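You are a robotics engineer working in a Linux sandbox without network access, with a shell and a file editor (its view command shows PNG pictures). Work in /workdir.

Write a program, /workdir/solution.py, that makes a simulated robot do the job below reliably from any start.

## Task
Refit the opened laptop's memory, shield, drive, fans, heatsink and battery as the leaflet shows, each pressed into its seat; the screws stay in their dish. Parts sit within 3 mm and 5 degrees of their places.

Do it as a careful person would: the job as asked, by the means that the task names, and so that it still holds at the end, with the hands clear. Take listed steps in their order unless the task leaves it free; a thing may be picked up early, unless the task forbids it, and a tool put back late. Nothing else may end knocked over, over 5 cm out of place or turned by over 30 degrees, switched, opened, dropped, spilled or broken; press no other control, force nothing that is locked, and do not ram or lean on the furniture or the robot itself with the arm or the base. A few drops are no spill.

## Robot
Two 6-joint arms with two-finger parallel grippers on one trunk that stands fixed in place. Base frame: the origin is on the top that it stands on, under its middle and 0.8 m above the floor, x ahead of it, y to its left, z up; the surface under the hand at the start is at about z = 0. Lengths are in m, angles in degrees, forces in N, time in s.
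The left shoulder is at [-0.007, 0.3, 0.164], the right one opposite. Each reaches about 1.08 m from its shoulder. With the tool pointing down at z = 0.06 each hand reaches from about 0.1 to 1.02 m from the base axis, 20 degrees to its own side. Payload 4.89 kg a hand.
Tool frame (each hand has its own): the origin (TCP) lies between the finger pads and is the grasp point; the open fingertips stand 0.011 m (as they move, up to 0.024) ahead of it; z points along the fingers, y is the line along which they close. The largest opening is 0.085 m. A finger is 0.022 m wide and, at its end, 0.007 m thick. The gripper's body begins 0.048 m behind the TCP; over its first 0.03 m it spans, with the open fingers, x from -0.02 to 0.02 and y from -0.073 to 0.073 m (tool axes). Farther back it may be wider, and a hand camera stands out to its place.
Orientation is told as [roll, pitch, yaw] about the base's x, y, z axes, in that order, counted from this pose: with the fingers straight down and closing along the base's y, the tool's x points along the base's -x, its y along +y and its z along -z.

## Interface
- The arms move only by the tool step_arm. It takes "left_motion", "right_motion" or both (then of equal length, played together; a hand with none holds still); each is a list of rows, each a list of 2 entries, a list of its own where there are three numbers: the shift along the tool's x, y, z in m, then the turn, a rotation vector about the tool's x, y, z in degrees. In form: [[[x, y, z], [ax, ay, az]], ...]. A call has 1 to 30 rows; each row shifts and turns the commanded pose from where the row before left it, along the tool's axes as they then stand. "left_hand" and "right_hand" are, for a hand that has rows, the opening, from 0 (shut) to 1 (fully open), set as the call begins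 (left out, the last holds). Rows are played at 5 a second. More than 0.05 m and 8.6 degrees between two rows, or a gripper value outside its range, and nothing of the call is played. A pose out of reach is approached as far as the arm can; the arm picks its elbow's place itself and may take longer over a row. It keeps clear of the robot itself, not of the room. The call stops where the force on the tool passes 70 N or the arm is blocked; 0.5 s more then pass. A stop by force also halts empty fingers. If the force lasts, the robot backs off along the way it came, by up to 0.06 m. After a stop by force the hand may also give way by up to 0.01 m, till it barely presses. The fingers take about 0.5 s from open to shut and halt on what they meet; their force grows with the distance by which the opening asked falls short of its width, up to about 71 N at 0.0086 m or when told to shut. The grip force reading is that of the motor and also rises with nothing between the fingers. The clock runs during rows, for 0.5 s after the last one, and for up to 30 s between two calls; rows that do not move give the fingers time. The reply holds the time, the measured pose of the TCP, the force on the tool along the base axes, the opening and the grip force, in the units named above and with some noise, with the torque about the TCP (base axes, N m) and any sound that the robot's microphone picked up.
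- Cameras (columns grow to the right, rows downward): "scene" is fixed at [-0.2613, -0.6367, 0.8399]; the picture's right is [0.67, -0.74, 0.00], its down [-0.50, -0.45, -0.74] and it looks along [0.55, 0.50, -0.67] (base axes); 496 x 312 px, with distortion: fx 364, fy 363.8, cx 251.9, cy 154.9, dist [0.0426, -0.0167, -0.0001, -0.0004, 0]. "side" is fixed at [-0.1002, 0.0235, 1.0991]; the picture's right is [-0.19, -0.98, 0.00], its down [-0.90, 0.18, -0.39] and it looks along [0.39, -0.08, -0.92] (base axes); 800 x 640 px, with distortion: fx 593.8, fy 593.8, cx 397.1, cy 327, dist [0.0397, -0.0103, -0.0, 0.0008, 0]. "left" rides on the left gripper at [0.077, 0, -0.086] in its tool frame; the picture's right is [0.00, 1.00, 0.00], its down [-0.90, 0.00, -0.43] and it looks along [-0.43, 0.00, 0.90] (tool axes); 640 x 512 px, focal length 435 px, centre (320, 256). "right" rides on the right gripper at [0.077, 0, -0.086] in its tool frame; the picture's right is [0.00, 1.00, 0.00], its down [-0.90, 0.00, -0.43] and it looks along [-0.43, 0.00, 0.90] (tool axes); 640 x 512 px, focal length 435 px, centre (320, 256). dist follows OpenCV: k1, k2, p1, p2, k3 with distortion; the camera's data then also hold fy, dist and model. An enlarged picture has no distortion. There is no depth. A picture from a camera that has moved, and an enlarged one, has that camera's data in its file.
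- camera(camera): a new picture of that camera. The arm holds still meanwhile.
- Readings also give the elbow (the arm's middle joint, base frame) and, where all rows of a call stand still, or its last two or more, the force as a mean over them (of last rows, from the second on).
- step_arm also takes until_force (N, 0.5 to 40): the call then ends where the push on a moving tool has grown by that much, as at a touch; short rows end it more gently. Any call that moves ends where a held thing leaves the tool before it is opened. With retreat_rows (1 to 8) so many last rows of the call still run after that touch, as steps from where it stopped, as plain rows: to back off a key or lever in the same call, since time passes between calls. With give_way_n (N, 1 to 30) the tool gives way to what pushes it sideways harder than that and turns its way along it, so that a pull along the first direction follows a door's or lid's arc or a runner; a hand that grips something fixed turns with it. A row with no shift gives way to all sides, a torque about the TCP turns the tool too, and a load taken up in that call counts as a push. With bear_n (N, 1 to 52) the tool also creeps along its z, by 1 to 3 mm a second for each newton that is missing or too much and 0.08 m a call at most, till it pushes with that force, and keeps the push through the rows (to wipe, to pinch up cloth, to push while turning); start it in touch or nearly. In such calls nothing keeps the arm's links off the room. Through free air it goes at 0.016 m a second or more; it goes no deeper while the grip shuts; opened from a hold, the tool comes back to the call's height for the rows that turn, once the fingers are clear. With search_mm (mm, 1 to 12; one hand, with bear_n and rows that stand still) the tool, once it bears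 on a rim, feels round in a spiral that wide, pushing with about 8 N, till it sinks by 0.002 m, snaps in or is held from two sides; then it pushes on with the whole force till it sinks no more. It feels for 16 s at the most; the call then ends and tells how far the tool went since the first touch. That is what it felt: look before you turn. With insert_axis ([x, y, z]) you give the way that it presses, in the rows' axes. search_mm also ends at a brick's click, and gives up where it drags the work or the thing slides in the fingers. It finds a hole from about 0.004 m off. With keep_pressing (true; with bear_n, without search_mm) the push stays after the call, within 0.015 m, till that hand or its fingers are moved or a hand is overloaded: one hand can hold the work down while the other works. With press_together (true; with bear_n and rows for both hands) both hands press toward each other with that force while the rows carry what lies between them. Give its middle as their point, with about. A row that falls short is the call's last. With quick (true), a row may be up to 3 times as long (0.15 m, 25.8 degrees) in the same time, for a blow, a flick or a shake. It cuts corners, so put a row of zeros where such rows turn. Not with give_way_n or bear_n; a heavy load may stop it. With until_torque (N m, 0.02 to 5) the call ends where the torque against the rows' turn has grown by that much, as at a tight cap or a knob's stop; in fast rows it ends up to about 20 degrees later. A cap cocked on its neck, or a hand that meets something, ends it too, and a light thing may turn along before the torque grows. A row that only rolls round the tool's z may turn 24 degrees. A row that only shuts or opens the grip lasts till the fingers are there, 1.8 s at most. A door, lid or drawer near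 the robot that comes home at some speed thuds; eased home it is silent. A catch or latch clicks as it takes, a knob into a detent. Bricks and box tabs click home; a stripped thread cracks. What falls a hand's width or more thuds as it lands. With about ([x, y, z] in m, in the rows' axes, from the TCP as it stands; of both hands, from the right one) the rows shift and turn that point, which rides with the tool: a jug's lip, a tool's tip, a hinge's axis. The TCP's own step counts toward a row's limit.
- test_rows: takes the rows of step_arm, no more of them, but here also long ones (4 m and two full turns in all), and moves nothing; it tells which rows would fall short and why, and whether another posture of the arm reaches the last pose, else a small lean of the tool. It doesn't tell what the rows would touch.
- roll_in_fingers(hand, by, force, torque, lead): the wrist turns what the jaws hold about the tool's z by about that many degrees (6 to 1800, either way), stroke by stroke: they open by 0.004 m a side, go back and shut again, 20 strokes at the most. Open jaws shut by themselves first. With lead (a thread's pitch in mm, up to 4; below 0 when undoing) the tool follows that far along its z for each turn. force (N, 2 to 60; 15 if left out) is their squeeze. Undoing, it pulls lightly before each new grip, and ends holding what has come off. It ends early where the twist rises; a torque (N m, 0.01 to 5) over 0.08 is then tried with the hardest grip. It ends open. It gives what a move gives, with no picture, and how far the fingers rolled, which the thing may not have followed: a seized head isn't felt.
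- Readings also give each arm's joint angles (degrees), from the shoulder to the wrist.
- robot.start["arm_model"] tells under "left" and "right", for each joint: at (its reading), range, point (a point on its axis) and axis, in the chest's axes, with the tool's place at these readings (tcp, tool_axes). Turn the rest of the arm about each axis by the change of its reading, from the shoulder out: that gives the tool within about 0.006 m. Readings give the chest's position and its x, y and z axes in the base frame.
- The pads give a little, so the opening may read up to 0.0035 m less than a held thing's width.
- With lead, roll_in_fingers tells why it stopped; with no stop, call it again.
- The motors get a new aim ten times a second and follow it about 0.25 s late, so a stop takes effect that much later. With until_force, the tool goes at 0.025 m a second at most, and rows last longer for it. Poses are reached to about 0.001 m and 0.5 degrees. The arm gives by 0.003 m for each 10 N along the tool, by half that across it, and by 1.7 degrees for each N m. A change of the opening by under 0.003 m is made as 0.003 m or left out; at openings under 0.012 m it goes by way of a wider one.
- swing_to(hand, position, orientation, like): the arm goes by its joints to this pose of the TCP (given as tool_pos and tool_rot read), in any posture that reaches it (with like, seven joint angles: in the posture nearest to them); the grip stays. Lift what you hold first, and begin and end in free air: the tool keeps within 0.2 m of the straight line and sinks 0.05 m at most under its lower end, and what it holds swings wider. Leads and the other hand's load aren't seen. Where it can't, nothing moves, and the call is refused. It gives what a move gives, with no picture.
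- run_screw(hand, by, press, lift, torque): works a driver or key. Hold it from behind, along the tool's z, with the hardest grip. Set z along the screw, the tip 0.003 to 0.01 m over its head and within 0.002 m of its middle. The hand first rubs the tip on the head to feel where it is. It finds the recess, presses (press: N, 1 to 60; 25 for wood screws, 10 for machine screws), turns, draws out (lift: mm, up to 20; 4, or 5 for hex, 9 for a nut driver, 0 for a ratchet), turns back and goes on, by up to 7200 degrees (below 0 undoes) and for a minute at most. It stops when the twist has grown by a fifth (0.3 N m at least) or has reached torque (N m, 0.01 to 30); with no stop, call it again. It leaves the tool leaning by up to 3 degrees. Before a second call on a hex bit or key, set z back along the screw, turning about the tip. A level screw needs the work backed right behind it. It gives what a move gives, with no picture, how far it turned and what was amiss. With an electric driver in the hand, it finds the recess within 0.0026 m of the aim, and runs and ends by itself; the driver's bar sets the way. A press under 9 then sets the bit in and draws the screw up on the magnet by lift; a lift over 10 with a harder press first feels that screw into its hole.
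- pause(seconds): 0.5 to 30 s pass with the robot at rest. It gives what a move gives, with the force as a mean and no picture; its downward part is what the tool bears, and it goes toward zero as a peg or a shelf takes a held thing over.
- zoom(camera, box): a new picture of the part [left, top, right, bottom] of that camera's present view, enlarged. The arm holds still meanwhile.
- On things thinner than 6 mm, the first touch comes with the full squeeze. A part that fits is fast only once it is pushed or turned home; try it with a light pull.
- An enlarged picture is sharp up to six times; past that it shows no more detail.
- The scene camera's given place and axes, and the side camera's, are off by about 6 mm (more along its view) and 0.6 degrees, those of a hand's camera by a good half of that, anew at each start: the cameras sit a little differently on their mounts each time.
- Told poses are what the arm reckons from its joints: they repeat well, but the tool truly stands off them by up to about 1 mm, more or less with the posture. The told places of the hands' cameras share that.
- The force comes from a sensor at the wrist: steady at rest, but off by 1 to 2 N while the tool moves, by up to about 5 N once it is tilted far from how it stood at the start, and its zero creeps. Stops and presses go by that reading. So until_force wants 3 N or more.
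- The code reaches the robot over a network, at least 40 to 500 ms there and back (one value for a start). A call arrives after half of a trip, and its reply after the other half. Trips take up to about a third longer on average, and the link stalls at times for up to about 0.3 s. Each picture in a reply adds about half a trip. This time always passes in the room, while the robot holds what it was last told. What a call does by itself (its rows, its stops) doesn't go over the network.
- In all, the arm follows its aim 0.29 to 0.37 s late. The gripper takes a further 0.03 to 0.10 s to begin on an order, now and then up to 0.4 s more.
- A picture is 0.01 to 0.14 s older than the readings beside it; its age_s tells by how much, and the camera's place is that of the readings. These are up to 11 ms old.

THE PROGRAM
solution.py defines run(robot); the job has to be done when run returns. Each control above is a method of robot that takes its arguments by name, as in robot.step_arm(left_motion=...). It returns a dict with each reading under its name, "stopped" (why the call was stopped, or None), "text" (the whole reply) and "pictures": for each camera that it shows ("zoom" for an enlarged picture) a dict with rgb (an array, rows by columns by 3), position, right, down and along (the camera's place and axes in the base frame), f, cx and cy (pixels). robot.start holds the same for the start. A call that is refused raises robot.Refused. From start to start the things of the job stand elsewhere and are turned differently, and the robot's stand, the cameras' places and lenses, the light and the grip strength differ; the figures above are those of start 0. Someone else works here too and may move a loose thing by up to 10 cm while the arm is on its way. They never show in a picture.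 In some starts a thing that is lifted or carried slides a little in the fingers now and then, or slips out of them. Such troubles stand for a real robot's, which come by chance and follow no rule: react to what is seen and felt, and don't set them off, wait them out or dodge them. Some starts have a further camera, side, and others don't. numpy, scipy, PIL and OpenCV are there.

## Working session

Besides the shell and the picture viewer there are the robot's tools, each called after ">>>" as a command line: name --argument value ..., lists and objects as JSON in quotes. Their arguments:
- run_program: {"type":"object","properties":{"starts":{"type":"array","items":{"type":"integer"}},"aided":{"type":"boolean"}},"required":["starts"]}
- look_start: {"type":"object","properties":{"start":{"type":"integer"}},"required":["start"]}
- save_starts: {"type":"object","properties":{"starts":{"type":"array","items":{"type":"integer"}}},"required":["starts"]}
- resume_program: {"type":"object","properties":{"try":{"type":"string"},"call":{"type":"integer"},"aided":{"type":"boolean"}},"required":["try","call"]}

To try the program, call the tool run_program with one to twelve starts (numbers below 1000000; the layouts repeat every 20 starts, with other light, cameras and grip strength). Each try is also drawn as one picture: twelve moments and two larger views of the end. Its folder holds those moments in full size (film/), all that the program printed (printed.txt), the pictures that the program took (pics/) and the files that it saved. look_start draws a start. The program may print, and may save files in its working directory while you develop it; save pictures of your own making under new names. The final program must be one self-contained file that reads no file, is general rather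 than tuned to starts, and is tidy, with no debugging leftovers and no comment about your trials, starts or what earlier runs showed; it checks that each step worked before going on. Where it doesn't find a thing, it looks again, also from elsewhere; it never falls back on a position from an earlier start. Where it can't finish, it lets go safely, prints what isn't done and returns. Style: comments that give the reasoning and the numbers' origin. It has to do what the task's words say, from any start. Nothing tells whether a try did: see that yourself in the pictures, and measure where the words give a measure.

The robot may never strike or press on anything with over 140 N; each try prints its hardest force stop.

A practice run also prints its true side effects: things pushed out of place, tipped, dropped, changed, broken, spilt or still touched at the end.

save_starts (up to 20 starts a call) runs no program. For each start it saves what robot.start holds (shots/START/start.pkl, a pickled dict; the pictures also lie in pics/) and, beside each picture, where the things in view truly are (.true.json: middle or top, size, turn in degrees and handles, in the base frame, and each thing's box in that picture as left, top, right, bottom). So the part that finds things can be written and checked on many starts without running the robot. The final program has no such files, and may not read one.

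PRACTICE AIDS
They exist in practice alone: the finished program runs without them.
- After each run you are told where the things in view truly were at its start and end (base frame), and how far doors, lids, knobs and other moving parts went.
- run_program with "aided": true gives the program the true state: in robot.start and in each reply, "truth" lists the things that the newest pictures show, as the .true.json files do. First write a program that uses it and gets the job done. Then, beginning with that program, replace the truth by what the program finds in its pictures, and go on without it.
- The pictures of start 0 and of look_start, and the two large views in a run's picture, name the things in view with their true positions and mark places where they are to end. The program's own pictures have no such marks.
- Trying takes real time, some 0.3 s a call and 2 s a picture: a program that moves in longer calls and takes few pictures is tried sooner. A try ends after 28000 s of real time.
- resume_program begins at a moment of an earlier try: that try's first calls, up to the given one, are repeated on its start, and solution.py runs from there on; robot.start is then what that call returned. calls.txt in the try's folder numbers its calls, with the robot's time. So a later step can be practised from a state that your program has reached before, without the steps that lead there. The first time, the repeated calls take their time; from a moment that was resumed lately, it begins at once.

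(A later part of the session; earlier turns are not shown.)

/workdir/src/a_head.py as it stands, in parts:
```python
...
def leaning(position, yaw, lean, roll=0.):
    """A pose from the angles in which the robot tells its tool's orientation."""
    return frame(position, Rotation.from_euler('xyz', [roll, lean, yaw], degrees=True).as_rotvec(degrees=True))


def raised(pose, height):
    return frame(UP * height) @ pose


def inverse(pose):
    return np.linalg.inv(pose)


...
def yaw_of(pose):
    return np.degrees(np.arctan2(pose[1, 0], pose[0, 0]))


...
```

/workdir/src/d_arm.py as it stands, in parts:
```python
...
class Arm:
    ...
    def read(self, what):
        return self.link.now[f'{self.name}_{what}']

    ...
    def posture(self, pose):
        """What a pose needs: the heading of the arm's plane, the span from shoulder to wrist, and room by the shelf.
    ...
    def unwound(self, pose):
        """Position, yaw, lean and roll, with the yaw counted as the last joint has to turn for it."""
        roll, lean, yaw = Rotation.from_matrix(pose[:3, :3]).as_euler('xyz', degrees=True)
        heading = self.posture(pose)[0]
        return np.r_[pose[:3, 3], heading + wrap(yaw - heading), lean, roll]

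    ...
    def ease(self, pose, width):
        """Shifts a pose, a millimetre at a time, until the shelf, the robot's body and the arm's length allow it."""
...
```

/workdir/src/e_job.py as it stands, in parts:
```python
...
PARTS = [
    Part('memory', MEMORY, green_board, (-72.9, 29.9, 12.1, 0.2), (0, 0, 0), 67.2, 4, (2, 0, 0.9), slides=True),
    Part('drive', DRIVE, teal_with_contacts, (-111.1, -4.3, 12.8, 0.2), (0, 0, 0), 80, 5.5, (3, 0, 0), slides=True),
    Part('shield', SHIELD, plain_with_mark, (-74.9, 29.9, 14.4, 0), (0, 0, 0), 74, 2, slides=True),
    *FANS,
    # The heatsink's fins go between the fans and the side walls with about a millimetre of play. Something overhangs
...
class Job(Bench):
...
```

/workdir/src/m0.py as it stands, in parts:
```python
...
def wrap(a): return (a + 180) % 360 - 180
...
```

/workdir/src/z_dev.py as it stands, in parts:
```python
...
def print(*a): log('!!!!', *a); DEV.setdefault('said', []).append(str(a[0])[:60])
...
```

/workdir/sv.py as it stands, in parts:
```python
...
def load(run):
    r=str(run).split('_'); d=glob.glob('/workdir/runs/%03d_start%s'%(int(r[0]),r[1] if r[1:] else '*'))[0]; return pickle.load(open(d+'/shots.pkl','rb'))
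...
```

View /workdir/v/a.png

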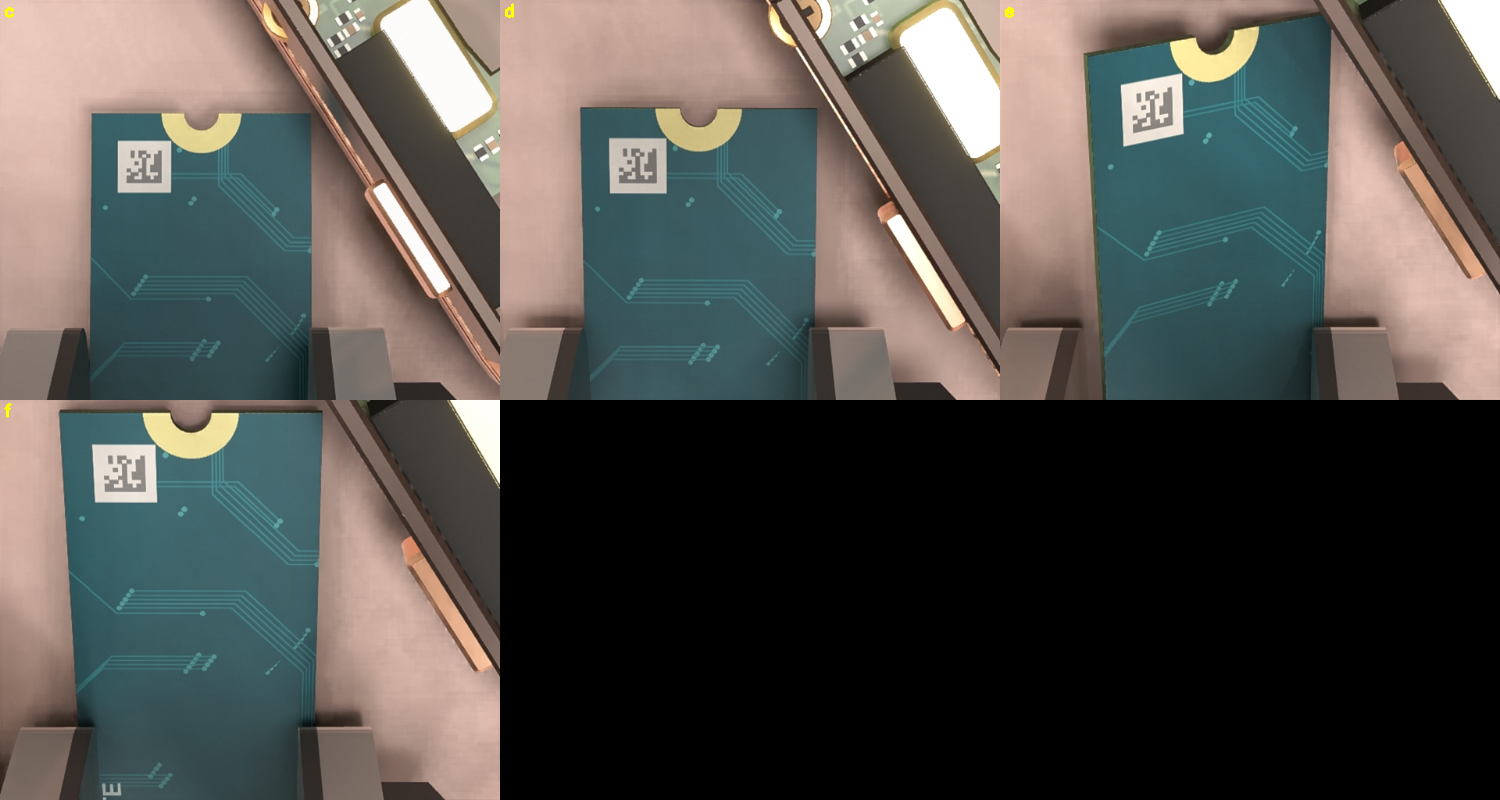

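```bash
cd /workdir && cat > pth.py <<'EOF'
import pickle,numpy as np,types
exec(''.join(open('src/%s.py'%f).read() for f in ('a_head','b_draw0','b_draw1','c_vision','d_arm','e_job')))
np.set_printoptions(precision=3,suppress=True,linewidth=170)
class R: start={'chest position':[0,0,0.1639],'arm_model':{h:dict(point=[[0.06,y,-0.1639]]) for h,y in(('left',0.42),('right',-0.42))}}; Refused=Exception
def mkjob():
    return Job(R)
if __name__=='__main__':
  for run,n in (('083_start38',366),('083_start38',345),('083_start22',None)):
    S=pickle.load(open('runs/%s/shots.pkl'%run,'rb')); st=pickle.load(open('runs/%s/states.pkl'%run,'rb'))
    if n is None: n=min(k for k,s in S.items() if any(f['name']=='HEATSINK' and f['pose'][2,3]>0.045 for f in s['fits']))
    s=S[n]; job=mkjob(); arm=job.arms[0]; lap=pickle.loads(st[n])['laptop']; H=PARTS[5]
    held=inverse(s['hand'])@s['fits'][0]['pose']; goal=raised(lap@H.seat,0.038)@inverse(held)
    a,b=arm.unwound(s['hand']),arm.unwound(goal); print(run,n,a,b)
    for step in np.linspace(a,b,23)[1:14]:
        p=leaning(step[:3],*step[3:]); e=arm.ease(p,0.016); print(p[:2,3],e[:2,3],np.array(arm.posture(e)),wrap(yaw_of(e)-arm.posture(e)[0]).round())
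EOF
python3 pth.py
```

```text
083_start38 366 [ 0.213  0.658  0.072 88.3   -1.9   -0.   ] [ 0.219  0.214  0.074 90.581 -0.889  0.21 ]
[0.213 0.637] [0.213 0.637] [85.012  0.334  0.332] 3.0
[0.213 0.617] [0.213 0.617] [84.425  0.328  0.331] 4.0
[0.214 0.597] [0.214 0.597] [83.717  0.323  0.331] 5.0
[0.214 0.577] [0.214 0.577] [82.848  0.319  0.331] 6.0
[0.214 0.557] [0.214 0.557] [81.763  0.316  0.33 ] 7.0
[0.214 0.537] [0.224 0.544] [77.161  0.316  0.322] 12.0
[0.215 0.516] [0.234 0.529] [71.866  0.317  0.313] 17.0
[0.215 0.496] [0.244 0.51 ] [66.039  0.317  0.305] 23.0
[0.215 0.476] [0.251 0.489] [59.879  0.317  0.298] 29.0
[0.216 0.456] [0.257 0.466] [52.919  0.317  0.293] 36.0
[0.216 0.436] [0.261 0.44 ] [45.756  0.318  0.29 ] 44.0
[0.216 0.415] [0.261 0.414] [38.333  0.318  0.29 ] 51.0
[0.216 0.395] [0.258 0.389] [31.137  0.319  0.292] 59.0
083_start38 345 [ 0.288  0.708  0.073 87.9   -1.8   -0.2  ] [ 0.219  0.213  0.072 90.859 -2.439 -0.275]
[0.285 0.685] [0.285 0.685] [72.146  0.378  0.272] 16.0
[0.282 0.663] [0.282 0.663] [71.376  0.367  0.275] 17.0
[0.279 0.64 ] [0.279 0.64 ] [70.484  0.356  0.277] 18.0
[0.275 0.618] [0.275 0.618] [69.441  0.347  0.28 ] 19.0
[0.272 0.595] [0.272 0.595] [68.21   0.339  0.282] 20.0
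[0.269 0.573] [0.269 0.573] [66.741  0.332  0.285] 22.0
[0.266 0.55 ] [0.266 0.55 ] [64.968  0.326  0.288] 24.0
[0.263 0.528] [0.263 0.528] [62.807  0.321  0.29 ] 26.0
[0.26  0.505] [0.26  0.505] [60.147  0.318  0.293] 29.0
[0.257 0.483] [0.257 0.483] [56.852  0.315  0.295] 32.0
[0.253 0.46 ] [0.26  0.462] [51.003  0.315  0.292] 38.0
[0.25  0.438] [0.262 0.439] [44.592  0.315  0.291] 45.0
[0.247 0.415] [0.262 0.415] [37.692  0.315  0.291] 52.0
083_start22 368 [ 0.292  0.707  0.073 90.4   -1.9   -0.   ] [ 0.218  0.212  0.072 90.912 -2.498  0.183]
[0.289 0.685] [0.289 0.685] [71.202  0.38   0.268] 19.0
[0.285 0.662] [0.285 0.662] [70.395  0.368  0.271] 20.0
[0.282 0.64 ] [0.282 0.64 ] [69.462  0.358  0.273] 21.0
[0.279 0.617] [0.279 0.617] [68.374  0.349  0.276] 22.0
[0.275 0.595] [0.275 0.595] [67.094  0.34   0.279] 23.0
[0.272 0.572] [0.272 0.572] [65.571  0.333  0.281] 25.0
[0.269 0.55 ] [0.269 0.55 ] [63.742  0.327  0.284] 27.0
[0.265 0.527] [0.265 0.527] [61.524  0.323  0.287] 29.0
[0.262 0.505] [0.262 0.505] [58.81   0.319  0.29 ] 32.0
[0.259 0.482] [0.259 0.482] [55.473  0.317  0.292] 35.0
[0.255 0.46 ] [0.258 0.46 ] [50.634  0.316  0.293] 40.0
[0.252 0.437] [0.261 0.438] [44.083  0.316  0.29 ] 47.0
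[0.249 0.415] [0.261 0.414] [37.303  0.316  0.291] 53.0
```

```bash
cd /workdir && ls && wc -l src/* && cat mk.sh && cat src/a_head.py
```

```text
ba.py
dv.py
e1.py
e10.py
e11.py
e12.py
e13.py
e14.py
e2.py
e3.py
e4.py
e5.py
e6.py
e7.py
e8.py
e9.py
exp.py
extra.py
goon.py
hm.py
last.sh
lg.sh
log.txt
mk.sh
mk1.py
mk2.py
mk3.py
mont.py
old_dev.py
olib.py
or2.py
ortho.py
pics
po.pkl
pth.py
rb.py
res.py
rf.py
rf1.py
rf2.py
rf3.py
rf4.py
rf5.py
rk.py
rm.py
runs
shots
solution.py
src
src_bak_0700
src_bak_1040
src_bak_1915
src_bak_2030
start0
sv.py
t1.py
t2.py
t3.py
t4.pkl
t4.py
t5.py
t6.py
t7.py
t8.py
tab.py
v
xlib.py
   78 src/a_head.py
   45 src/b_draw0.py
  106 src/b_draw1.py
  174 src/c_vision.py
  238 src/d_arm.py
  522 src/e_job.py
  165 src/m0.py
  174 src/z_dev.py
 1502 total
#!/bin/sh
# mk.sh            final program;  mk.sh dev [extra.py]  with logging
cd /workdir
cat src/a_head.py src/b_draw0.py src/b_draw1.py src/c_vision.py src/d_arm.py src/e_job.py > solution.py
[ -n "$1" ] && cat src/z_dev.py $2 >> solution.py
python3 -c "import solution"
import contextlib
import itertools
import re

import cv2
import numpy as np
from scipy import fft
from scipy.optimize import least_squares
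from scipy.spatial.transform import Rotation

MM = 0.001
UP = np.array([0., 0., 1.])


class Trouble(Exception):
    """A step did not work; the message says how."""


class Slip(Trouble):
    """The robot ended a move because what it held seemed to leave the fingers."""


# ---------------------------------------------------------------- poses (4 x 4, metres, degrees)

def frame(position=(0, 0, 0), turn=(0, 0, 0)):
    """The pose with this origin, turned by this rotation vector."""
    pose = np.eye(4)
    pose[:3, :3] = Rotation.from_rotvec(turn, degrees=True).as_matrix()
    pose[:3, 3] = position
    return pose


def level(position, yaw=0.):
    return frame(position, UP * yaw)


def leaning(position, yaw, lean, roll=0.):
    """A pose from the angles in which the robot tells its tool's orientation."""
    return frame(position, Rotation.from_euler('xyz', [roll, lean, yaw], degrees=True).as_rotvec(degrees=True))


def raised(pose, height):
    return frame(UP * height) @ pose


def inverse(pose):
    return np.linalg.inv(pose)


def carry(pose, points):
    return np.asarray(points, float) @ pose[:3, :3].T + pose[:3, 3]


def turn_of(pose):
    return Rotation.from_matrix(pose[:3, :3]).as_rotvec(degrees=True)


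def yaw_of(pose):
    return np.degrees(np.arctan2(pose[1, 0], pose[0, 0]))


def tilt_of(pose):
    return np.degrees(np.arccos(min(1., pose[2, 2])))


def flat(pose):
    return level(pose[:3, 3], yaw_of(pose))


def wrap(angle):
    return (angle + 180) % 360 - 180


def tip_ahead(width):
    """How far the fingertips stand ahead of the TCP: they swing on 55 mm links (24 mm shut, 11 mm open)."""
    return np.sqrt(0.055 ** 2 - (width / 2 - 0.006) ** 2) - 0.0307
```

```bash
cd /workdir && cat src/d_arm.py
```

```text
# ---------------------------------------------------------------- the arms
# A hand's frame is its tool frame turned half round y: z points up the fingers, and yaw 0, lean 0 is straight down.

TO_TOOL = np.array([-1, 1, -1])
STILL = [[0, 0, 0], [0, 0, 0]]
OPEN, FINGER = 0.085, 0.022  # the widest opening, and a finger's breadth
TOUCH = 3.5  # N, just over the force reading's error in motion
CAMERA = np.array([-0.077, 0, 0.086])  # the hand camera's place in the hand's frame
UPPER_ARM, FOREARM = 0.425, 0.392  # from the arm model
SHORTEST, LONGEST = 0.166, 0.79  # from shoulder to wrist: the elbow folds to 164 degrees, and is not to be stretched
BERTH = 0.1  # the robot keeps a hand's camera and knuckles this far from the middle of a column or shoulder
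PARKED = 165  # heading of the idle arm: 5 degrees short of its stop, with its shoulder turned away from the bench
# A shelf hangs over the bench from this x and z on; the wrist's joints are 0.06 m thick round their middles.
SHELF, ROOM = np.array([0.5, 0.48]), 0.08
CLEAR = 0.09  # TCP height at which the empty fingers pass over everything on the bench


def between(start, end):
    """Poses up to the end that are no farther apart than a row may step (0.05 m, 8.6 degrees)."""
    step = inverse(start) @ end
    count = int(max(np.linalg.norm(step[:3, 3]) / 0.045, np.linalg.norm(turn_of(step)) / 8)) + 1
    return [start @ frame(step[:3, 3] * share, turn_of(step) * share) for share in np.linspace(0, 1, count + 1)[1:]]


class Link:
    """The line to the robot: its latest readings, and every sound so far."""

    def __init__(self, robot):
        self.robot, self.now, self.sounds = robot, robot.start, []

    def call(self, name, **arguments):
        try:
            reply = getattr(self.robot, name)(**arguments)
        except self.robot.Refused as refusal:
            raise Trouble(f'{name} was refused: {refusal}') from refusal
        self.now = {**self.now, **reply}
        for text in reply['text'].splitlines():
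            if text.startswith('heard'):
                self.sounds += re.findall('snap|pop', text)
        return reply


class Arm:
    def __init__(self, link, name):
        self.link, self.name = link, name
        self.side = 1 if name == 'left' else -1
        start = link.robot.start
        bases = {hand: np.add(start['chest position'], model['point'][0]) for hand, model in start['arm_model'].items()}
        self.base, self.other_base = bases[name], bases['right' if name == 'left' else 'left']
        self.mount, self.calibrated = np.eye(4), False

    def read(self, what):
        return self.link.now[f'{self.name}_{what}']

    @property
    def pose(self):
        return leaning(self.read('tool_pos'), *self.read('tool_rot')[::-1])

    @property
    def width(self):
        return self.read('grip_width')

    @property
    def tip(self):
        return carry(self.pose, -UP * tip_ahead(self.width))

    def look(self):
        picture = self.link.call('camera', camera=self.name)['pictures'][self.name]
        return View(picture, self.mount, self.pose, self.width)

    def posture(self, pose):
        """What a pose needs: the heading of the arm's plane, the span from shoulder to wrist, and room by the shelf.

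        From the arm model: the wrist is 0.242 m up the hand, 0.134 m beside the arm's plane, on a 0.1 m link.
        """
        wrist = carry(pose, UP * 0.242) - self.base
        heading = np.arctan2(wrist[1], wrist[0]) + self.side * np.arcsin(min(1, 0.134 / np.hypot(*wrist[:2])))
        ahead = np.array([np.cos(heading), np.sin(heading), 0])
        link = np.cross(np.cross(UP, ahead), pose[:3, 2])
        bend = wrist - 0.1 * link / np.linalg.norm(link)
        reach = ahead * (bend @ ahead) + UP * bend[2]
        span = np.linalg.norm(reach)
        along = np.clip((UPPER_ARM ** 2 - FOREARM ** 2 + span ** 2) / (2 * span), 0, UPPER_ARM)
        elbow = (along * reach + np.sqrt(UPPER_ARM ** 2 - along ** 2) * np.cross(reach, np.cross(UP, ahead))) / span
        joints = self.base + np.vstack([wrist, bend, np.linspace(elbow, reach, 7)])
        room = np.linalg.norm(np.maximum(SHELF - joints[:, ::2], 0), axis=1).min()
        return np.degrees(heading), span if bend @ ahead > 0.05 else 0., room

    def crowded(self, pose, width):
        """The base of the arm whose column or shoulder, 0.138 m to its side, the hand would come too close to."""
        hand = carry(pose, [CAMERA, (0, 0.03 + width / 2, 0.05), (0, -0.03 - width / 2, 0.05)])
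        for base, bearing in ((self.base, self.posture(pose)[0] - 90 * self.side),
                              (self.other_base, (90 - PARKED) * self.side)):
            body = np.linspace([base, base], [base * [1, 1, 0], carry(level(base, bearing), (0.138, 0, 0))], 8)
            if np.linalg.norm(hand[:, None] - body.reshape(-1, 3), axis=2).min() < BERTH:
                return base

    def reaches(self, pose, width=OPEN):
        heading, span, room = self.posture(pose)
        return (SHORTEST + 0.004 < span < LONGEST and abs(wrap(yaw_of(pose) - heading)) < 165 and room > ROOM + 0.004
                and self.crowded(pose, width + 0.006) is None)

    def unwound(self, pose):
        """Position, yaw, lean and roll, with the yaw counted as the last joint has to turn for it."""
        roll, lean, yaw = Rotation.from_matrix(pose[:3, :3]).as_euler('xyz', degrees=True)
        heading = self.posture(pose)[0]
        return np.r_[pose[:3, 3], heading + wrap(yaw - heading), lean, roll]

    def rows(self, rows, width=None, **options):
        """Plays the rows; gives why the robot stopped them, or None."""
        if width is not None:
            options[f'{self.name}_hand'] = float(np.clip(width / OPEN, 0, 1))
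        for first in range(0, len(rows), 30):
            stopped = self.link.call('step_arm', **{f'{self.name}_motion': rows[first:first + 30]}, **options)['stopped']
            if stopped:
                return stopped

    def row(self, shift, turn=(0, 0, 0)):
        """The row for a shift and a turn along the base's axes."""
        return [(TO_TOOL * (np.asarray(step) @ self.pose[:3, :3])).tolist() for step in (shift, turn)]

    def follow(self, poses, width=None, **options):
        start = self.pose
        poses = [pose for a, b in zip([start] + poses, poses) for pose in between(a, b)]
        steps = [inverse(a) @ b for a, b in zip([start] + poses, poses)]
        rows = [[(TO_TOOL * step[:3, 3]).tolist(), (TO_TOOL * turn_of(step)).tolist()] for step in steps]
        stopped = self.rows(rows + [STILL], width, **options) or ''
        # Out of reach the arm falls short without a word, so its arrival is checked.
        if np.linalg.norm((self.pose - poses[-1])[:3, 3]) < 0.005:
            return
        if 'left the tool' in stopped:
            raise Slip('the load shifted')
        if stopped:
            back = (start - self.pose)[:3, 3]
            self.shift(back * min(1, 0.03 / (np.linalg.norm(back) + MM)))
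        raise Trouble(f'the {self.name} hand did not arrive: {stopped or "out of reach"}')

    def ease(self, pose, width):
        """Shifts a pose, a millimetre at a time, until the shelf, the robot's body and the arm's length allow it."""
        for _ in range(300):
            _, span, room = self.posture(pose)
            base = self.base if span < SHORTEST else self.crowded(pose, width)
            if room < ROOM:
                way = np.array([-1., 0, -1])
            elif base is not None:
                way = (pose[:3, 3] - base) * [1, 1, 0]
            elif span > LONGEST + 0.015:
                way = (self.base - pose[:3, 3]) * [1, 1, 0]
            else:
                break
            pose = frame(MM * way / np.linalg.norm(way)) @ pose
        return pose

    def move(self, goal, width=None, stride=0.03, **options):
        """A move that is as straight as the arm allows."""
        start, end = self.unwound(self.pose), self.unwound(goal)
        count = max(np.linalg.norm((end - start)[:3]) / stride, np.linalg.norm((end - start)[3:]) / (200 * stride))
        steps = np.linspace(start, end, int(count) + 2)[1:]
        self.follow([self.ease(leaning(step[:3], *step[3:]), width or self.width) for step in steps], width, **options)

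    def travel(self, goal, height, width=None, stride=0.03):
        """Up, across with the TCP at least this high, and down; the fingers change their opening up there."""
        for pose in self.pose, goal:
            if pose[2, 3] < height - 0.005:
                self.move(raised(pose, height - pose[2, 3]), width if pose is goal else None, stride)
        self.move(goal, width, stride)

    def settle(self, goal):
        """The last millimetres: the arm takes aims in whole millimetres and half degrees, so only those are asked."""
        for _ in range(4):
            shift = np.round((goal - self.pose)[:3, 3] / (1.05 * MM)) * MM
            turn = np.round(turn_of(goal @ inverse(self.pose)) / 0.55) * 0.5
            if not (shift.any() or turn.any()):
                return
            self.rows([self.row(shift, turn), STILL])

    def descend(self, goal):
        """To a pose close over something: in line with it first, then down, and no farther than a touch."""
        above = raised(goal, self.pose[2, 3] - goal[2, 3])
        if np.linalg.norm((above - self.pose)[:2, 3]) > 0.002 or np.linalg.norm(turn_of(above @ inverse(self.pose))) > 1:
            self.move(above, stride=0.006)
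        if not self.lower(self.pose[2, 3] - goal[2, 3], 0.003):
            self.settle(goal)

    def shift(self, way, stride=0.01, width=None, **options):
        count = int(np.linalg.norm(way) / stride) + 1
        return self.rows([self.row(np.divide(way, count))] * count, width, **options)

    def lower(self, depth, stride=0.001):
        """Straight down by whole millimetres; gives whether it touched something on the way."""
        return depth > 0.5 * MM and bool(self.shift(-UP * round(depth, 3), stride, until_force=TOUCH))

    def bearing(self, force):
        """The options with which rows keep up a downward push."""
        return {'bear_n': force, 'insert_axis': self.row(-UP)[0]}

    def push(self, force):
        """Under load the arm spreads outward with 0.3 of the force; giving way keeps that from dragging the work."""
        self.rows([STILL] * 8, give_way_n=2, **self.bearing(force))

    def fingers(self, width):
        self.rows([STILL] * 3, width)

    def around(self, radius, bearing, height=0.28):
        return level(carry(level(self.base * [1, 1, 0], bearing), (radius, 0, height)), bearing)

    def swing(self, bearing):
        """Round its own base on a tight circle, which stays in front of the shelf and above the bench's things."""
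        start = np.degrees(np.arctan2(*(self.pose[:2, 3] - self.base[:2])[::-1]))
        height = max(self.pose[2, 3], 0.12)
        self.travel(self.around(0.3, start, height), height, OPEN)
        self.move(self.around(0.3, start))
        self.follow([self.around(0.3, step) for step in np.linspace(start, bearing, int(abs(bearing - start) / 7) + 2)[1:]])

    def park(self):
        """Out to its side, so that the other arm can work right up to this one's base."""
        self.swing(125 * self.side)
        self.move(self.around(0.45, (PARKED - 17) * self.side))  # at this radius the arm heads 17 degrees farther round

    def unpark(self):
        self.move(self.around(0.3, 125 * self.side))
        self.swing(0)

    def draw_back(self):
        """Away from the shelf, level, and outward so that the hands do not meet."""
        back = self.pose[0, 3] - 0.32
        if back > 0:
            self.shift(np.array([-back, 0.4 * back * self.side, 0]), 0.03)

    def lookouts(self, point, distance, yaws, leans):
        """The poses in reach from which the point shows above the fingers."""
        poses = [leaning((0, 0, 0), yaw, lean) for lean in leans for yaw in yaws]
        for pose in poses:
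            # The upper middle of the picture lies 14 degrees ahead of the fingers' direction.
            pose[:3, 3] = point - carry(pose, CAMERA + distance * np.array([0.24, 0, -0.97]))
        return [pose for pose in poses if self.reaches(pose)]
```

```bash
cd /workdir && sed -n 1,420p src/e_job.py
```

```text
# ---------------------------------------------------------------- the parts
# Outlines alone fit look-alikes too (a blue module, a black drive, the shield's own bed), and fit either way round.
# These tests tell them apart; each ratio lies between what the thing itself gives and what they give.

def green_board(colours):
    red, green, blue = np.median(colours(-10, -6, -25, 25), 0)
    return green > 1.1 * max(red, blue)


def teal_with_contacts(colours):
    red, green, blue = np.median(colours(-4, 4, -25, 25), 0)
    return min(green, blue) > 1.3 * red and np.median(colours(-8, 8, 38.3, 38.8)[:, 0]) > 1.5 * red


def plain_with_mark(colours):
    lid = colours(-16, -2, -30, 30).mean(1)
    mark, around = colours(3, 7, -8.5, -5.5), colours(-1, 11, -13, -1)
    return lid.std() < 0.15 * lid.mean() and np.median(mark) < 0.95 * np.median(around)


def brown_plate(colours):
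    plate, hub = np.median(colours(-42, -28, -12, 12), 0), np.median(colours(-7, 7, -7, 7), 0)
    return plate[0] / plate[2] > 1.17 * hub[0] / hub[2]  # against the grey hub, which shares the light's colour


def black_plate(colours):
    return not brown_plate(colours)


def dark_with_label(colours):
    body = [np.median(colours(-25, 25, y, y + 5)) for y in (-139, -90, 134)]  # beyond and before the label, other end
    return np.median(colours(-12, 12, -127, -97)) > 2 * max(body)


class Part:
    """Lengths are given in mm.

    seat: x, y, z and yaw of the part in the laptop, once it has snapped in. grip: x, y and yaw of the hand on it.
    width: between the pads there. squeeze: how much narrower the jaws are asked to be, at about 7 N a millimetre.
    release: the height over the seat at which the fingertips are just clear of what stands beside it.
    middle: where to push it home. ends: what has to be tucked in before. beside: the parts that it can lever out.
    carry: the height of its top on the way. slides: near its seat there is little room to grip it again.
    way: the offsets from its seat through which it goes in, if not straight down. hover: the height over the first
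    of them, or over the release, from which on its far ends may touch.
    """

    def __init__(self, name, drawing, test, seat, grip, width, release=0, middle=(0, 0, 0), ends=(), beside=(),
                 squeeze=2.8, carry=52, slides=False, way=None, hover=5):
        self.name, self.drawing, self.test, self.beside, self.slides = name, drawing, test, beside, slides
        self.seat = level(np.multiply(seat[:3], MM), seat[3])
        self.way = way or [frame(UP * release * MM)]
        self.grip = level((grip[0] * MM, grip[1] * MM, -OVERLAP), grip[2])
        self.width, self.squeeze, self.hover, self.carry = np.multiply((width, squeeze, hover, carry), MM)
        self.middle, self.ends = np.multiply(middle, MM), np.multiply(ends, MM)

    def miss(self, offset):
        """How far an offset from its seat puts its worst corner aside."""
        return np.linalg.norm((carry(offset, self.drawing.outline) - self.drawing.outline)[:, :2], axis=1).max()

    def hold(self, turn, lean):
        """The hand's pose in the part's frame, turned half round or not, and leaning about the closing line."""
        # A leaning finger reaches down with one corner; the strip of pad that meets the part is centred on the grip.
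        strip = np.sign(lean) * min(FINGER, OVERLAP / np.tan(np.radians(abs(lean) or 1))) / 2
        return self.grip @ level((0, 0, 0), turn) @ frame((strip, 0, 0)) @ on_tips(lean, self.width)

    def looks_right(self, view, pose):
        return self.test is None or self.test(lambda *patch: view.colours(pose, *patch))


def on_tips(lean, width):
    """The pose of a leaning hand whose fingertips' lowest edge is at the origin."""
    return frame(turn=(0, lean, 0)) @ frame((-np.sign(lean) * FINGER / 2, 0, tip_ahead(width)))


def tipped(x, y, tilt):
    """An offset (mm, degrees) of the heatsink from its seat, with its left fin down and its right end up."""
    return frame((x * MM, y * MM + 0.17, 0), (-tilt, 0, 0)) @ frame((0, -0.17, 0))


OVERLAP = 0.0043  # of the fingertips below a part's top: under 3 mm they slide off, and its rest is 5 mm down

FANS = [Part('brown fan', BROWN_FAN, brown_plate, (-16.2, 119.2, 14, 0.9), (-6.2, -2.7, 1.2), 69.3, 1, (-28, 0, 0)),
        Part('black fan', BLACK_FAN, black_plate, (-17.6, -115.5, 14, 0.1), (-6.2, 2.3, -1.5), 70.8, 1, (-28, 0, 0))]

# In the leaflet's order. Seats: screw holes over their bosses, the rest as the leaflet's view from above has them.
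PARTS = [
    Part('memory', MEMORY, green_board, (-72.9, 29.9, 12.1, 0.2), (0, 0, 0), 67.2, 4, (2, 0, 0.9), slides=True),
    Part('drive', DRIVE, teal_with_contacts, (-111.1, -4.3, 12.8, 0.2), (0, 0, 0), 80, 5.5, (3, 0, 0), slides=True),
    Part('shield', SHIELD, plain_with_mark, (-74.9, 29.9, 14.4, 0), (0, 0, 0), 74, 2, slides=True),
    *FANS,
    # The heatsink's fins go between the fans and the side walls with about a millimetre of play. Something overhangs
    # the place of the left fin's front corner, so that fin goes down 6 mm farther back and is slid forward under it.
    Part('heatsink', HEATSINK, None, (-37.9, -1.4, 14.1, 0.3), (-44.1, -86, 90.6), 16, middle=(12.5, 5, 0.2),
         ends=[(18, -161, 0.3), (18, 165, 0.3)], beside=FANS, squeeze=6, hover=9,
         way=[tipped(-6, 0.4, 2.5), tipped(-6, 0.2, 2.5), tipped(0, 0.2, 2.5), tipped(0, -0.3, 1.4)]),
    # The battery passes over an antenna lead that stands 50 mm high.
    Part('battery', BATTERY, dark_with_label, (72.8, -3.1, 14.7, 0), (0, 0, -90), 62, 6, squeeze=5, carry=68, slides=True),
]


# ---------------------------------------------------------------- finding things

LIKELY = 0.45  # share of fitting edges worth a closer look: clutter gives about 0.4, the thing itself 0.55 to 1


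class Bench:
    """What is known of the laptop and the parts, and the means to look for them."""

    def __init__(self, robot):
        self.link = Link(robot)
        self.arms = [Arm(self.link, 'left'), Arm(self.link, 'right')]
        self.laptop = None
        self.places = {}  # where each part was last seen
        self.seated = {}  # where each fitted part sits in the laptop
        self.overviews = {}  # the latest picture of each strip of the bench
        self.searched = set()  # which part was sought in which picture

    def use(self, arm):
        if arm is not self.arm:
            self.arm.park()
            self.arm = arm
            arm.unpark()

    def covers(self, laptop):
        return [(part.drawing, laptop @ pose) for part, pose in self.seated.items()]

    def look_from(self, pose):
        self.arm.travel(pose, CLEAR, OPEN)
        return self.arm.look()

    def close_views(self, point, distance):
        """Two pictures of a point, if possible from ways 20 degrees apart, which tells its height to 0.3 mm."""
        poses = self.arm.lookouts(point, distance, (-25, 25, 0, -55, 55), (4, 12, -4, 20, -12, 28, -20, -28))
        if not poses:
            return []
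        eyes = [carry(pose, CAMERA) for pose in poses]
        apart = np.minimum(np.linalg.norm(eyes - eyes[0], axis=1), distance * np.radians(20))
        return [self.look_from(poses[0]), self.look_from(poses[apart.argmax()])]

    def overview(self, arm, y, x=0.3, lean=12):
        """A picture of half a metre of the bench, if that arm can take it."""
        pose = leaning((x, y, 0.3), 0, lean)
        if arm.reaches(pose):
            self.use(arm)
            self.overviews[arm, y, x, lean] = self.look_from(pose)
            yield self.overviews[arm, y, x, lean]

    def wide_views(self, last):
        """Pictures in which to search: round where a thing was last, those at hand, then the whole bench anew."""
        at_hand = list(self.overviews.values())
        slants = (0.3, 12), (0.3, -8), (0.24, 22)  # x and lean for the bench's middle, its back and its front
        if last is not None:
            for slant in slants:
                yield from self.overview(self.arm, last[1, 3], *slant)
        yield from reversed(at_hand)
        left, right = self.arms
        strips = [(left, -0.3), (left, 0.2), (left, 0.5), (left, 0.8), (left, -0.05), (right, -0.55), (right, -0.8)]
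        for slant in slants:
            for strip in sorted(strips, key=lambda strip: strip + slant in self.overviews):
                yield from self.overview(*strip, *slant)

    def spot_laptop(self, view):
        for start in view.anywhere(LAPTOP, 0, 2):
            pose, share = fit(LAPTOP, start, [view], self.covers(start), play=(0.006, 1.5), whole=0.3)
            if share > LIKELY:
                return pose

    def spot_part(self, part, view):
        if (part, view) in self.searched:
            return None
        self.searched.add((part, view))
        starts = [start @ level((0, 0, 0), turn) for start in view.anywhere(part.drawing, 0.015, 6) for turn in (0, 180)]
        found = [fit(part.drawing, start, [view], play=(0.006, 3), whole=0.8) for start in starts]
        found = [(pose, share) for pose, share in found if share > LIKELY and part.looks_right(view, pose)]
        return max(found, key=lambda item: item[1])[0] if found else None

    def find_laptop(self):
        last = self.laptop
        if last is None or not self.calibrate(last):
            guesses = (self.spot_laptop(view) for view in self.wide_views(last))
            if not any(self.calibrate(guess) for guess in guesses if guess is not None):
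                raise Trouble('the laptop is nowhere to be seen')

    def calibrate(self, guess):
        """Measures the laptop and how the camera sits on the hand: it lies flat, in one place, in every view."""
        arm, sightings = self.arm, []
        poses = [pose for yaw in (-70, 0, 70, -35, 35) for pose in
                 arm.lookouts(carry(guess, (-0.02, 0, 0.01)), 0.25, [yaw], (12, 20, 28, 4, -4, -12, -20))[:1]]
        for view in map(self.look_from, poses[:3]):
            seen, share = locate(LAPTOP, guess, [view], 0.02, 4, self.covers(guess), play=(0.005, 1))
            if share > LIKELY:
                sightings.append((view.told, inverse(view.camera) @ seen))
        if len(sightings) < 3:
            return False
        corners = np.array([(x, y, 0.01) for x in (-0.08, 0.06) for y in (-0.1, 0.1)])

        def posed(x):
            return frame(x[:3] * MM, x[3:6]), level(guess[:3, 3] * [1, 1, 0] + x[6:9] * MM, yaw_of(guess) + x[9])

        def gaps(x):
            mount, laptop = posed(x)
            return np.ravel([carry(told @ mount @ seen, corners) - carry(laptop, corners) for told, seen in sightings])

        # The mount is good to about 4 mm and 0.4 degrees, a sighting to 0.4 mm, the bench's height to 0.2 mm.
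        x = least_squares(lambda x: np.r_[gaps(x) / (0.4 * MM), x[:3] / 4, x[3:6] / 0.4, x[8] / 0.2], np.zeros(10)).x
        if abs(gaps(x)).max() > 0.002:  # it was moved between the pictures
            return False
        arm.mount[:], self.laptop = posed(x)
        arm.calibrated = True
        return True

    def sight_laptop(self, views, covers):
        """Follows the loose laptop over a few millimetres; gives whether these pictures show it there."""
        pose, share = locate(LAPTOP, self.laptop, views, 0.006, 2, self.covers(self.laptop) + covers,
                             play=(0.0007, 0.15), whole=0.08)
        if share > LIKELY:
            self.laptop = pose
        return share > LIKELY

    def lose_laptop(self):
        self.arm.calibrated = False  # so that it is looked for afresh
        raise Trouble('the laptop is not where it was')

    def plan(self, hold, poses, width):
        """The arm, and its hold(turn, lean), that reach a part at all these poses with the least lean; or no hold."""
        options = []
        for arm, turn in itertools.product(self.arms, (0, 180)):
            for lean in sorted(range(-32, 33, 2), key=abs):
                hands = [flat(pose) @ hold(turn, lean) for pose in poses]
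                if all(arm.reaches(raised(hand, height), width) for hand in hands for height in (0, 0.035, 0.07)):
                    # With the camera on the robot's side of the hand it stays clear of the leaflet.
                    behind = sum(max(0, abs(yaw_of(hand)) - 100) for hand in hands)
                    cost = abs(lean) + 6 * (arm is not self.arm) + 0.2 * behind + 5 * (turn != 0)
                    options.append((cost, arm, hold(turn, lean)))
                    break
        return min(options, key=lambda option: option[0])[1:] if options else (self.arm, None)

    def plan_carry(self, part, pose):
        return self.plan(part.hold, [pose, self.laptop @ part.seat], part.width + 0.005)

    def employ(self, arm):
        self.use(arm)
        if not arm.calibrated:
            self.find_laptop()

    def confirm(self, part, guess):
        """Close pictures of the place, and the part's pose in them, or None."""
        self.employ(self.plan_carry(part, guess)[0])
        views = self.close_views(guess[:3, 3], max(0.19, 1.6 * part.drawing.size))
        best, best_share = None, LIKELY
        # It may have dropped since: to the height of the laptop's inside and of the parts' rests, or to the bench.
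        for height in (guess[2, 3], 0.015, 0.005) if views else ():
            start = level((*guess[:2, 3], height), yaw_of(guess))
            pose, share = locate(part.drawing, start, views, 0.015, 8, play=(0.006, 3))
            if share > best_share and any(part.looks_right(view, pose) for view in views):
                best, best_share = pose, share
            if best_share > 0.75:
                break
        return views, best

    def find(self, part):
        """Two close pictures of the part; its pose is then in places."""
        last = self.places.get(part)
        for guess in itertools.chain([last], (self.spot_part(part, view) for view in self.wide_views(last))):
            for _ in range(2):
                if guess is None:
                    break
                views, pose = self.confirm(part, guess)
                if pose is not None:
                    self.places[part] = pose
                    return views
                guess = self.spot_part(part, views[0]) if views else None  # it may lie just beside
        raise Trouble(f'the {part.name} is nowhere to be seen')


# ---------------------------------------------------------------- the job

PUSHES = (10, 25, 52)  # N: push fits take up to 45, and the force reading may be 5 off
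PROUD = 0.001  # a part that has not snapped in stands 1.1 mm higher, one that has caught on an edge 2 mm or more


class Job(Bench):
    def __init__(self, robot):
        super().__init__(robot)
        self.taken = None  # the poses of the hand and of the part where it took what it now holds
        self.hushed = 0  # how many sounds had been heard when all parts in the laptop were last known to be fast

    def offset(self, part, pose):
        return inverse(self.laptop @ part.seat) @ pose

    def inspect(self, part):
        """Finds the part; gives two pictures of it, and its offset from its seat."""
        views = self.find(part)
        pose = self.places[part]
        if np.linalg.norm(self.offset(part, pose)[:3, 3]) < 0.03 and not self.sight_laptop(views, [(part.drawing, pose)]):
            self.lose_laptop()
        return views, self.offset(part, pose)

    def feel(self, part):
        if abs(self.arm.width - part.width) > 0.003 or self.arm.read('grasp_force') < 3:
            raise Trouble(f'the {part.name} is not between the fingers')

    def grasp(self, part, hold, views):
        """Shuts the fingers on the part; gives its pose in the hand's frame."""
        arm = self.arm
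        arm.travel(raised(self.places[part] @ hold, 0.024), CLEAR, min(part.width + 0.009, OPEN))
        close = arm.look()
        if fit(part.drawing, self.places[part], [close])[1] < LIKELY:
            raise Trouble(f'the {part.name} is not where it was')
        pose = self.places[part] = locate(part.drawing, self.places[part], views + [close], 0.003, 3)[0]
        goal = (pose if tilt_of(pose) > 1.5 else flat(pose)) @ hold  # a lesser tilt may be the measurement's
        arm.move(raised(goal, 0.011), stride=0.004)
        arm.settle(raised(goal, 0.011))
        arm.lower(0.011)
        if arm.pose[2, 3] - goal[2, 3] > 0.004:
            raise Trouble(f'the fingers find no room beside the {part.name}')
        arm.fingers(part.width - part.squeeze)
        self.feel(part)
        self.taken = arm.pose, pose.copy()
        return inverse(arm.pose) @ pose

    def pick(self, part, hold, views):
        arm, held, pose = self.arm, self.grasp(part, hold, views), self.places[part]
        arm.shift(UP * 0.008, 0.002)
        self.bring(part, held, raised(pose, max(0.02, part.carry - pose[2, 3])), 0.01)
        return self.sight_held(part, held, arm.look())

    def bring(self, part, held, pose, stride):
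        """Moves the held part to a pose. A jolt may be taken for its loss, so the fingers are asked before giving up."""
        for _ in range(3):
            try:
                self.arm.move(pose @ inverse(held), stride=stride)
                return
            except Slip:
                pass
            finally:
                self.places[part] = self.arm.pose @ held
                self.feel(part)
        raise Trouble(f'the {part.name} keeps shifting in the fingers')

    def sight_held(self, part, held, view):
        self.feel(part)
        hand = self.arm.pose
        pose, share = locate(part.drawing, hand @ held, [view], 0.006, 6, play=(0.0005, 0.7), whole=0.1)
        if share < 0.35:
            raise Trouble(f'the {part.name} does not show in the hand as it was taken')
        return inverse(hand) @ pose

    def sight_both(self, part, held):
        """The part's pose in the hand, and whether the laptop shows too: in one picture the arm's errors cancel."""
        view = self.arm.look()
        held = self.sight_held(part, held, view)
        return held, self.sight_laptop([view], [(part.drawing, self.arm.pose @ held)])

    def approach(self, part, held):
        """Carries the part over its seat and makes sure that the laptop is still there."""
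        arm = self.arm
        start, seat = flat(arm.pose @ held), self.laptop @ part.seat
        start[2, 3] = height = max(start[2, 3], part.carry)
        # The leaflet stands just behind the laptop: first toward the robot, and any big turn over the laptop's middle.
        stops = [frame((min(0, seat[0, 3] - start[0, 3]), 0, 0)) @ start]
        if part.drawing.size > 0.1 and abs(wrap(yaw_of(start) - yaw_of(seat))) > 15:
            stops += [level((*self.laptop[:2, 3], height), yaw_of(pose)) for pose in (start, seat)]
        over = raised(seat, height - seat[2, 3])
        for stop in stops + [over]:
            self.bring(part, held, stop, 0.02)
        held, seen = self.sight_both(part, held)
        if not seen:  # a hand that leans far looks along the laptop rather than into it
            self.bring(part, held, level((*self.laptop[:2, 3], 0.12), yaw_of(seat)), 0.02)
            held, seen = self.sight_both(part, held)
            self.bring(part, held, over, 0.02)
        if not seen:
            self.lose_laptop()
        return held

    def place(self, part, held):
        arm, held = self.arm, self.approach(part, held)
        for height, slack, tries in (part.hover + 0.007, 0.002, 2), (part.hover, 0.0009, 6):
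            for attempt in range(tries):
                goal = raised(self.laptop @ part.seat @ part.way[0], height) @ inverse(held)
                if attempt > 1:  # each approach leaves the arm up to 0.5 mm and 0.25 degrees off, anew
                    arm.move(raised(goal, 0.004) @ level((0, 0, 0), 2 * (-1) ** attempt))
                arm.descend(goal)
                held = self.sight_both(part, held)[0]
                offset = inverse(raised(self.laptop @ part.seat @ part.way[0], height)) @ arm.pose @ held
                if part.miss(offset) < slack + 0.0001 * attempt:
                    break
        if arm.lower(height + offset[2, 3]):
            arm.shift(UP * MM)  # fingertips that bear on something would catch on it as they open
        for offset in part.way[1:]:
            self.bring(part, held, self.laptop @ part.seat @ offset, 0.002)
        self.places[part] = self.laptop @ part.seat
        self.let_go()

    def let_go(self):
        """Opens only a little before rising: a finger that met the rim would push the loose laptop along."""
        self.taken = None
        self.arm.fingers(self.arm.width + 0.003)
        if self.arm.pose[2, 3] < CLEAR:
            self.arm.shift(UP * 0.04)

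    def recover(self, part):
        """After a trouble: what is still held goes back to where it was taken, and the hand comes up empty."""
        arm = self.arm
        if self.taken is not None and arm.read('grasp_force') > 3:
            hand, self.places[part] = self.taken
            with contextlib.suppress(Trouble):
                arm.travel(raised(hand, 0.01), hand[2, 3] + 0.04, stride=0.02)
            arm.lower(arm.tip[2], 0.002)
        self.let_go()

    def height(self):
        """Of the shut fingertips' lowest edge."""
        return self.arm.tip[2] - FINGER / 2 * abs(self.arm.pose[2, 0])

    def touch(self, part, spot, width=0):
        """Sets the fingertips, this far apart along the part's y, on a spot of its top."""
        place = level(carry(self.places[part], spot), yaw_of(self.places[part]))
        arm, hold = self.plan(lambda turn, lean: level((0, 0, 0), turn) @ on_tips(lean, width), [place], width)
```

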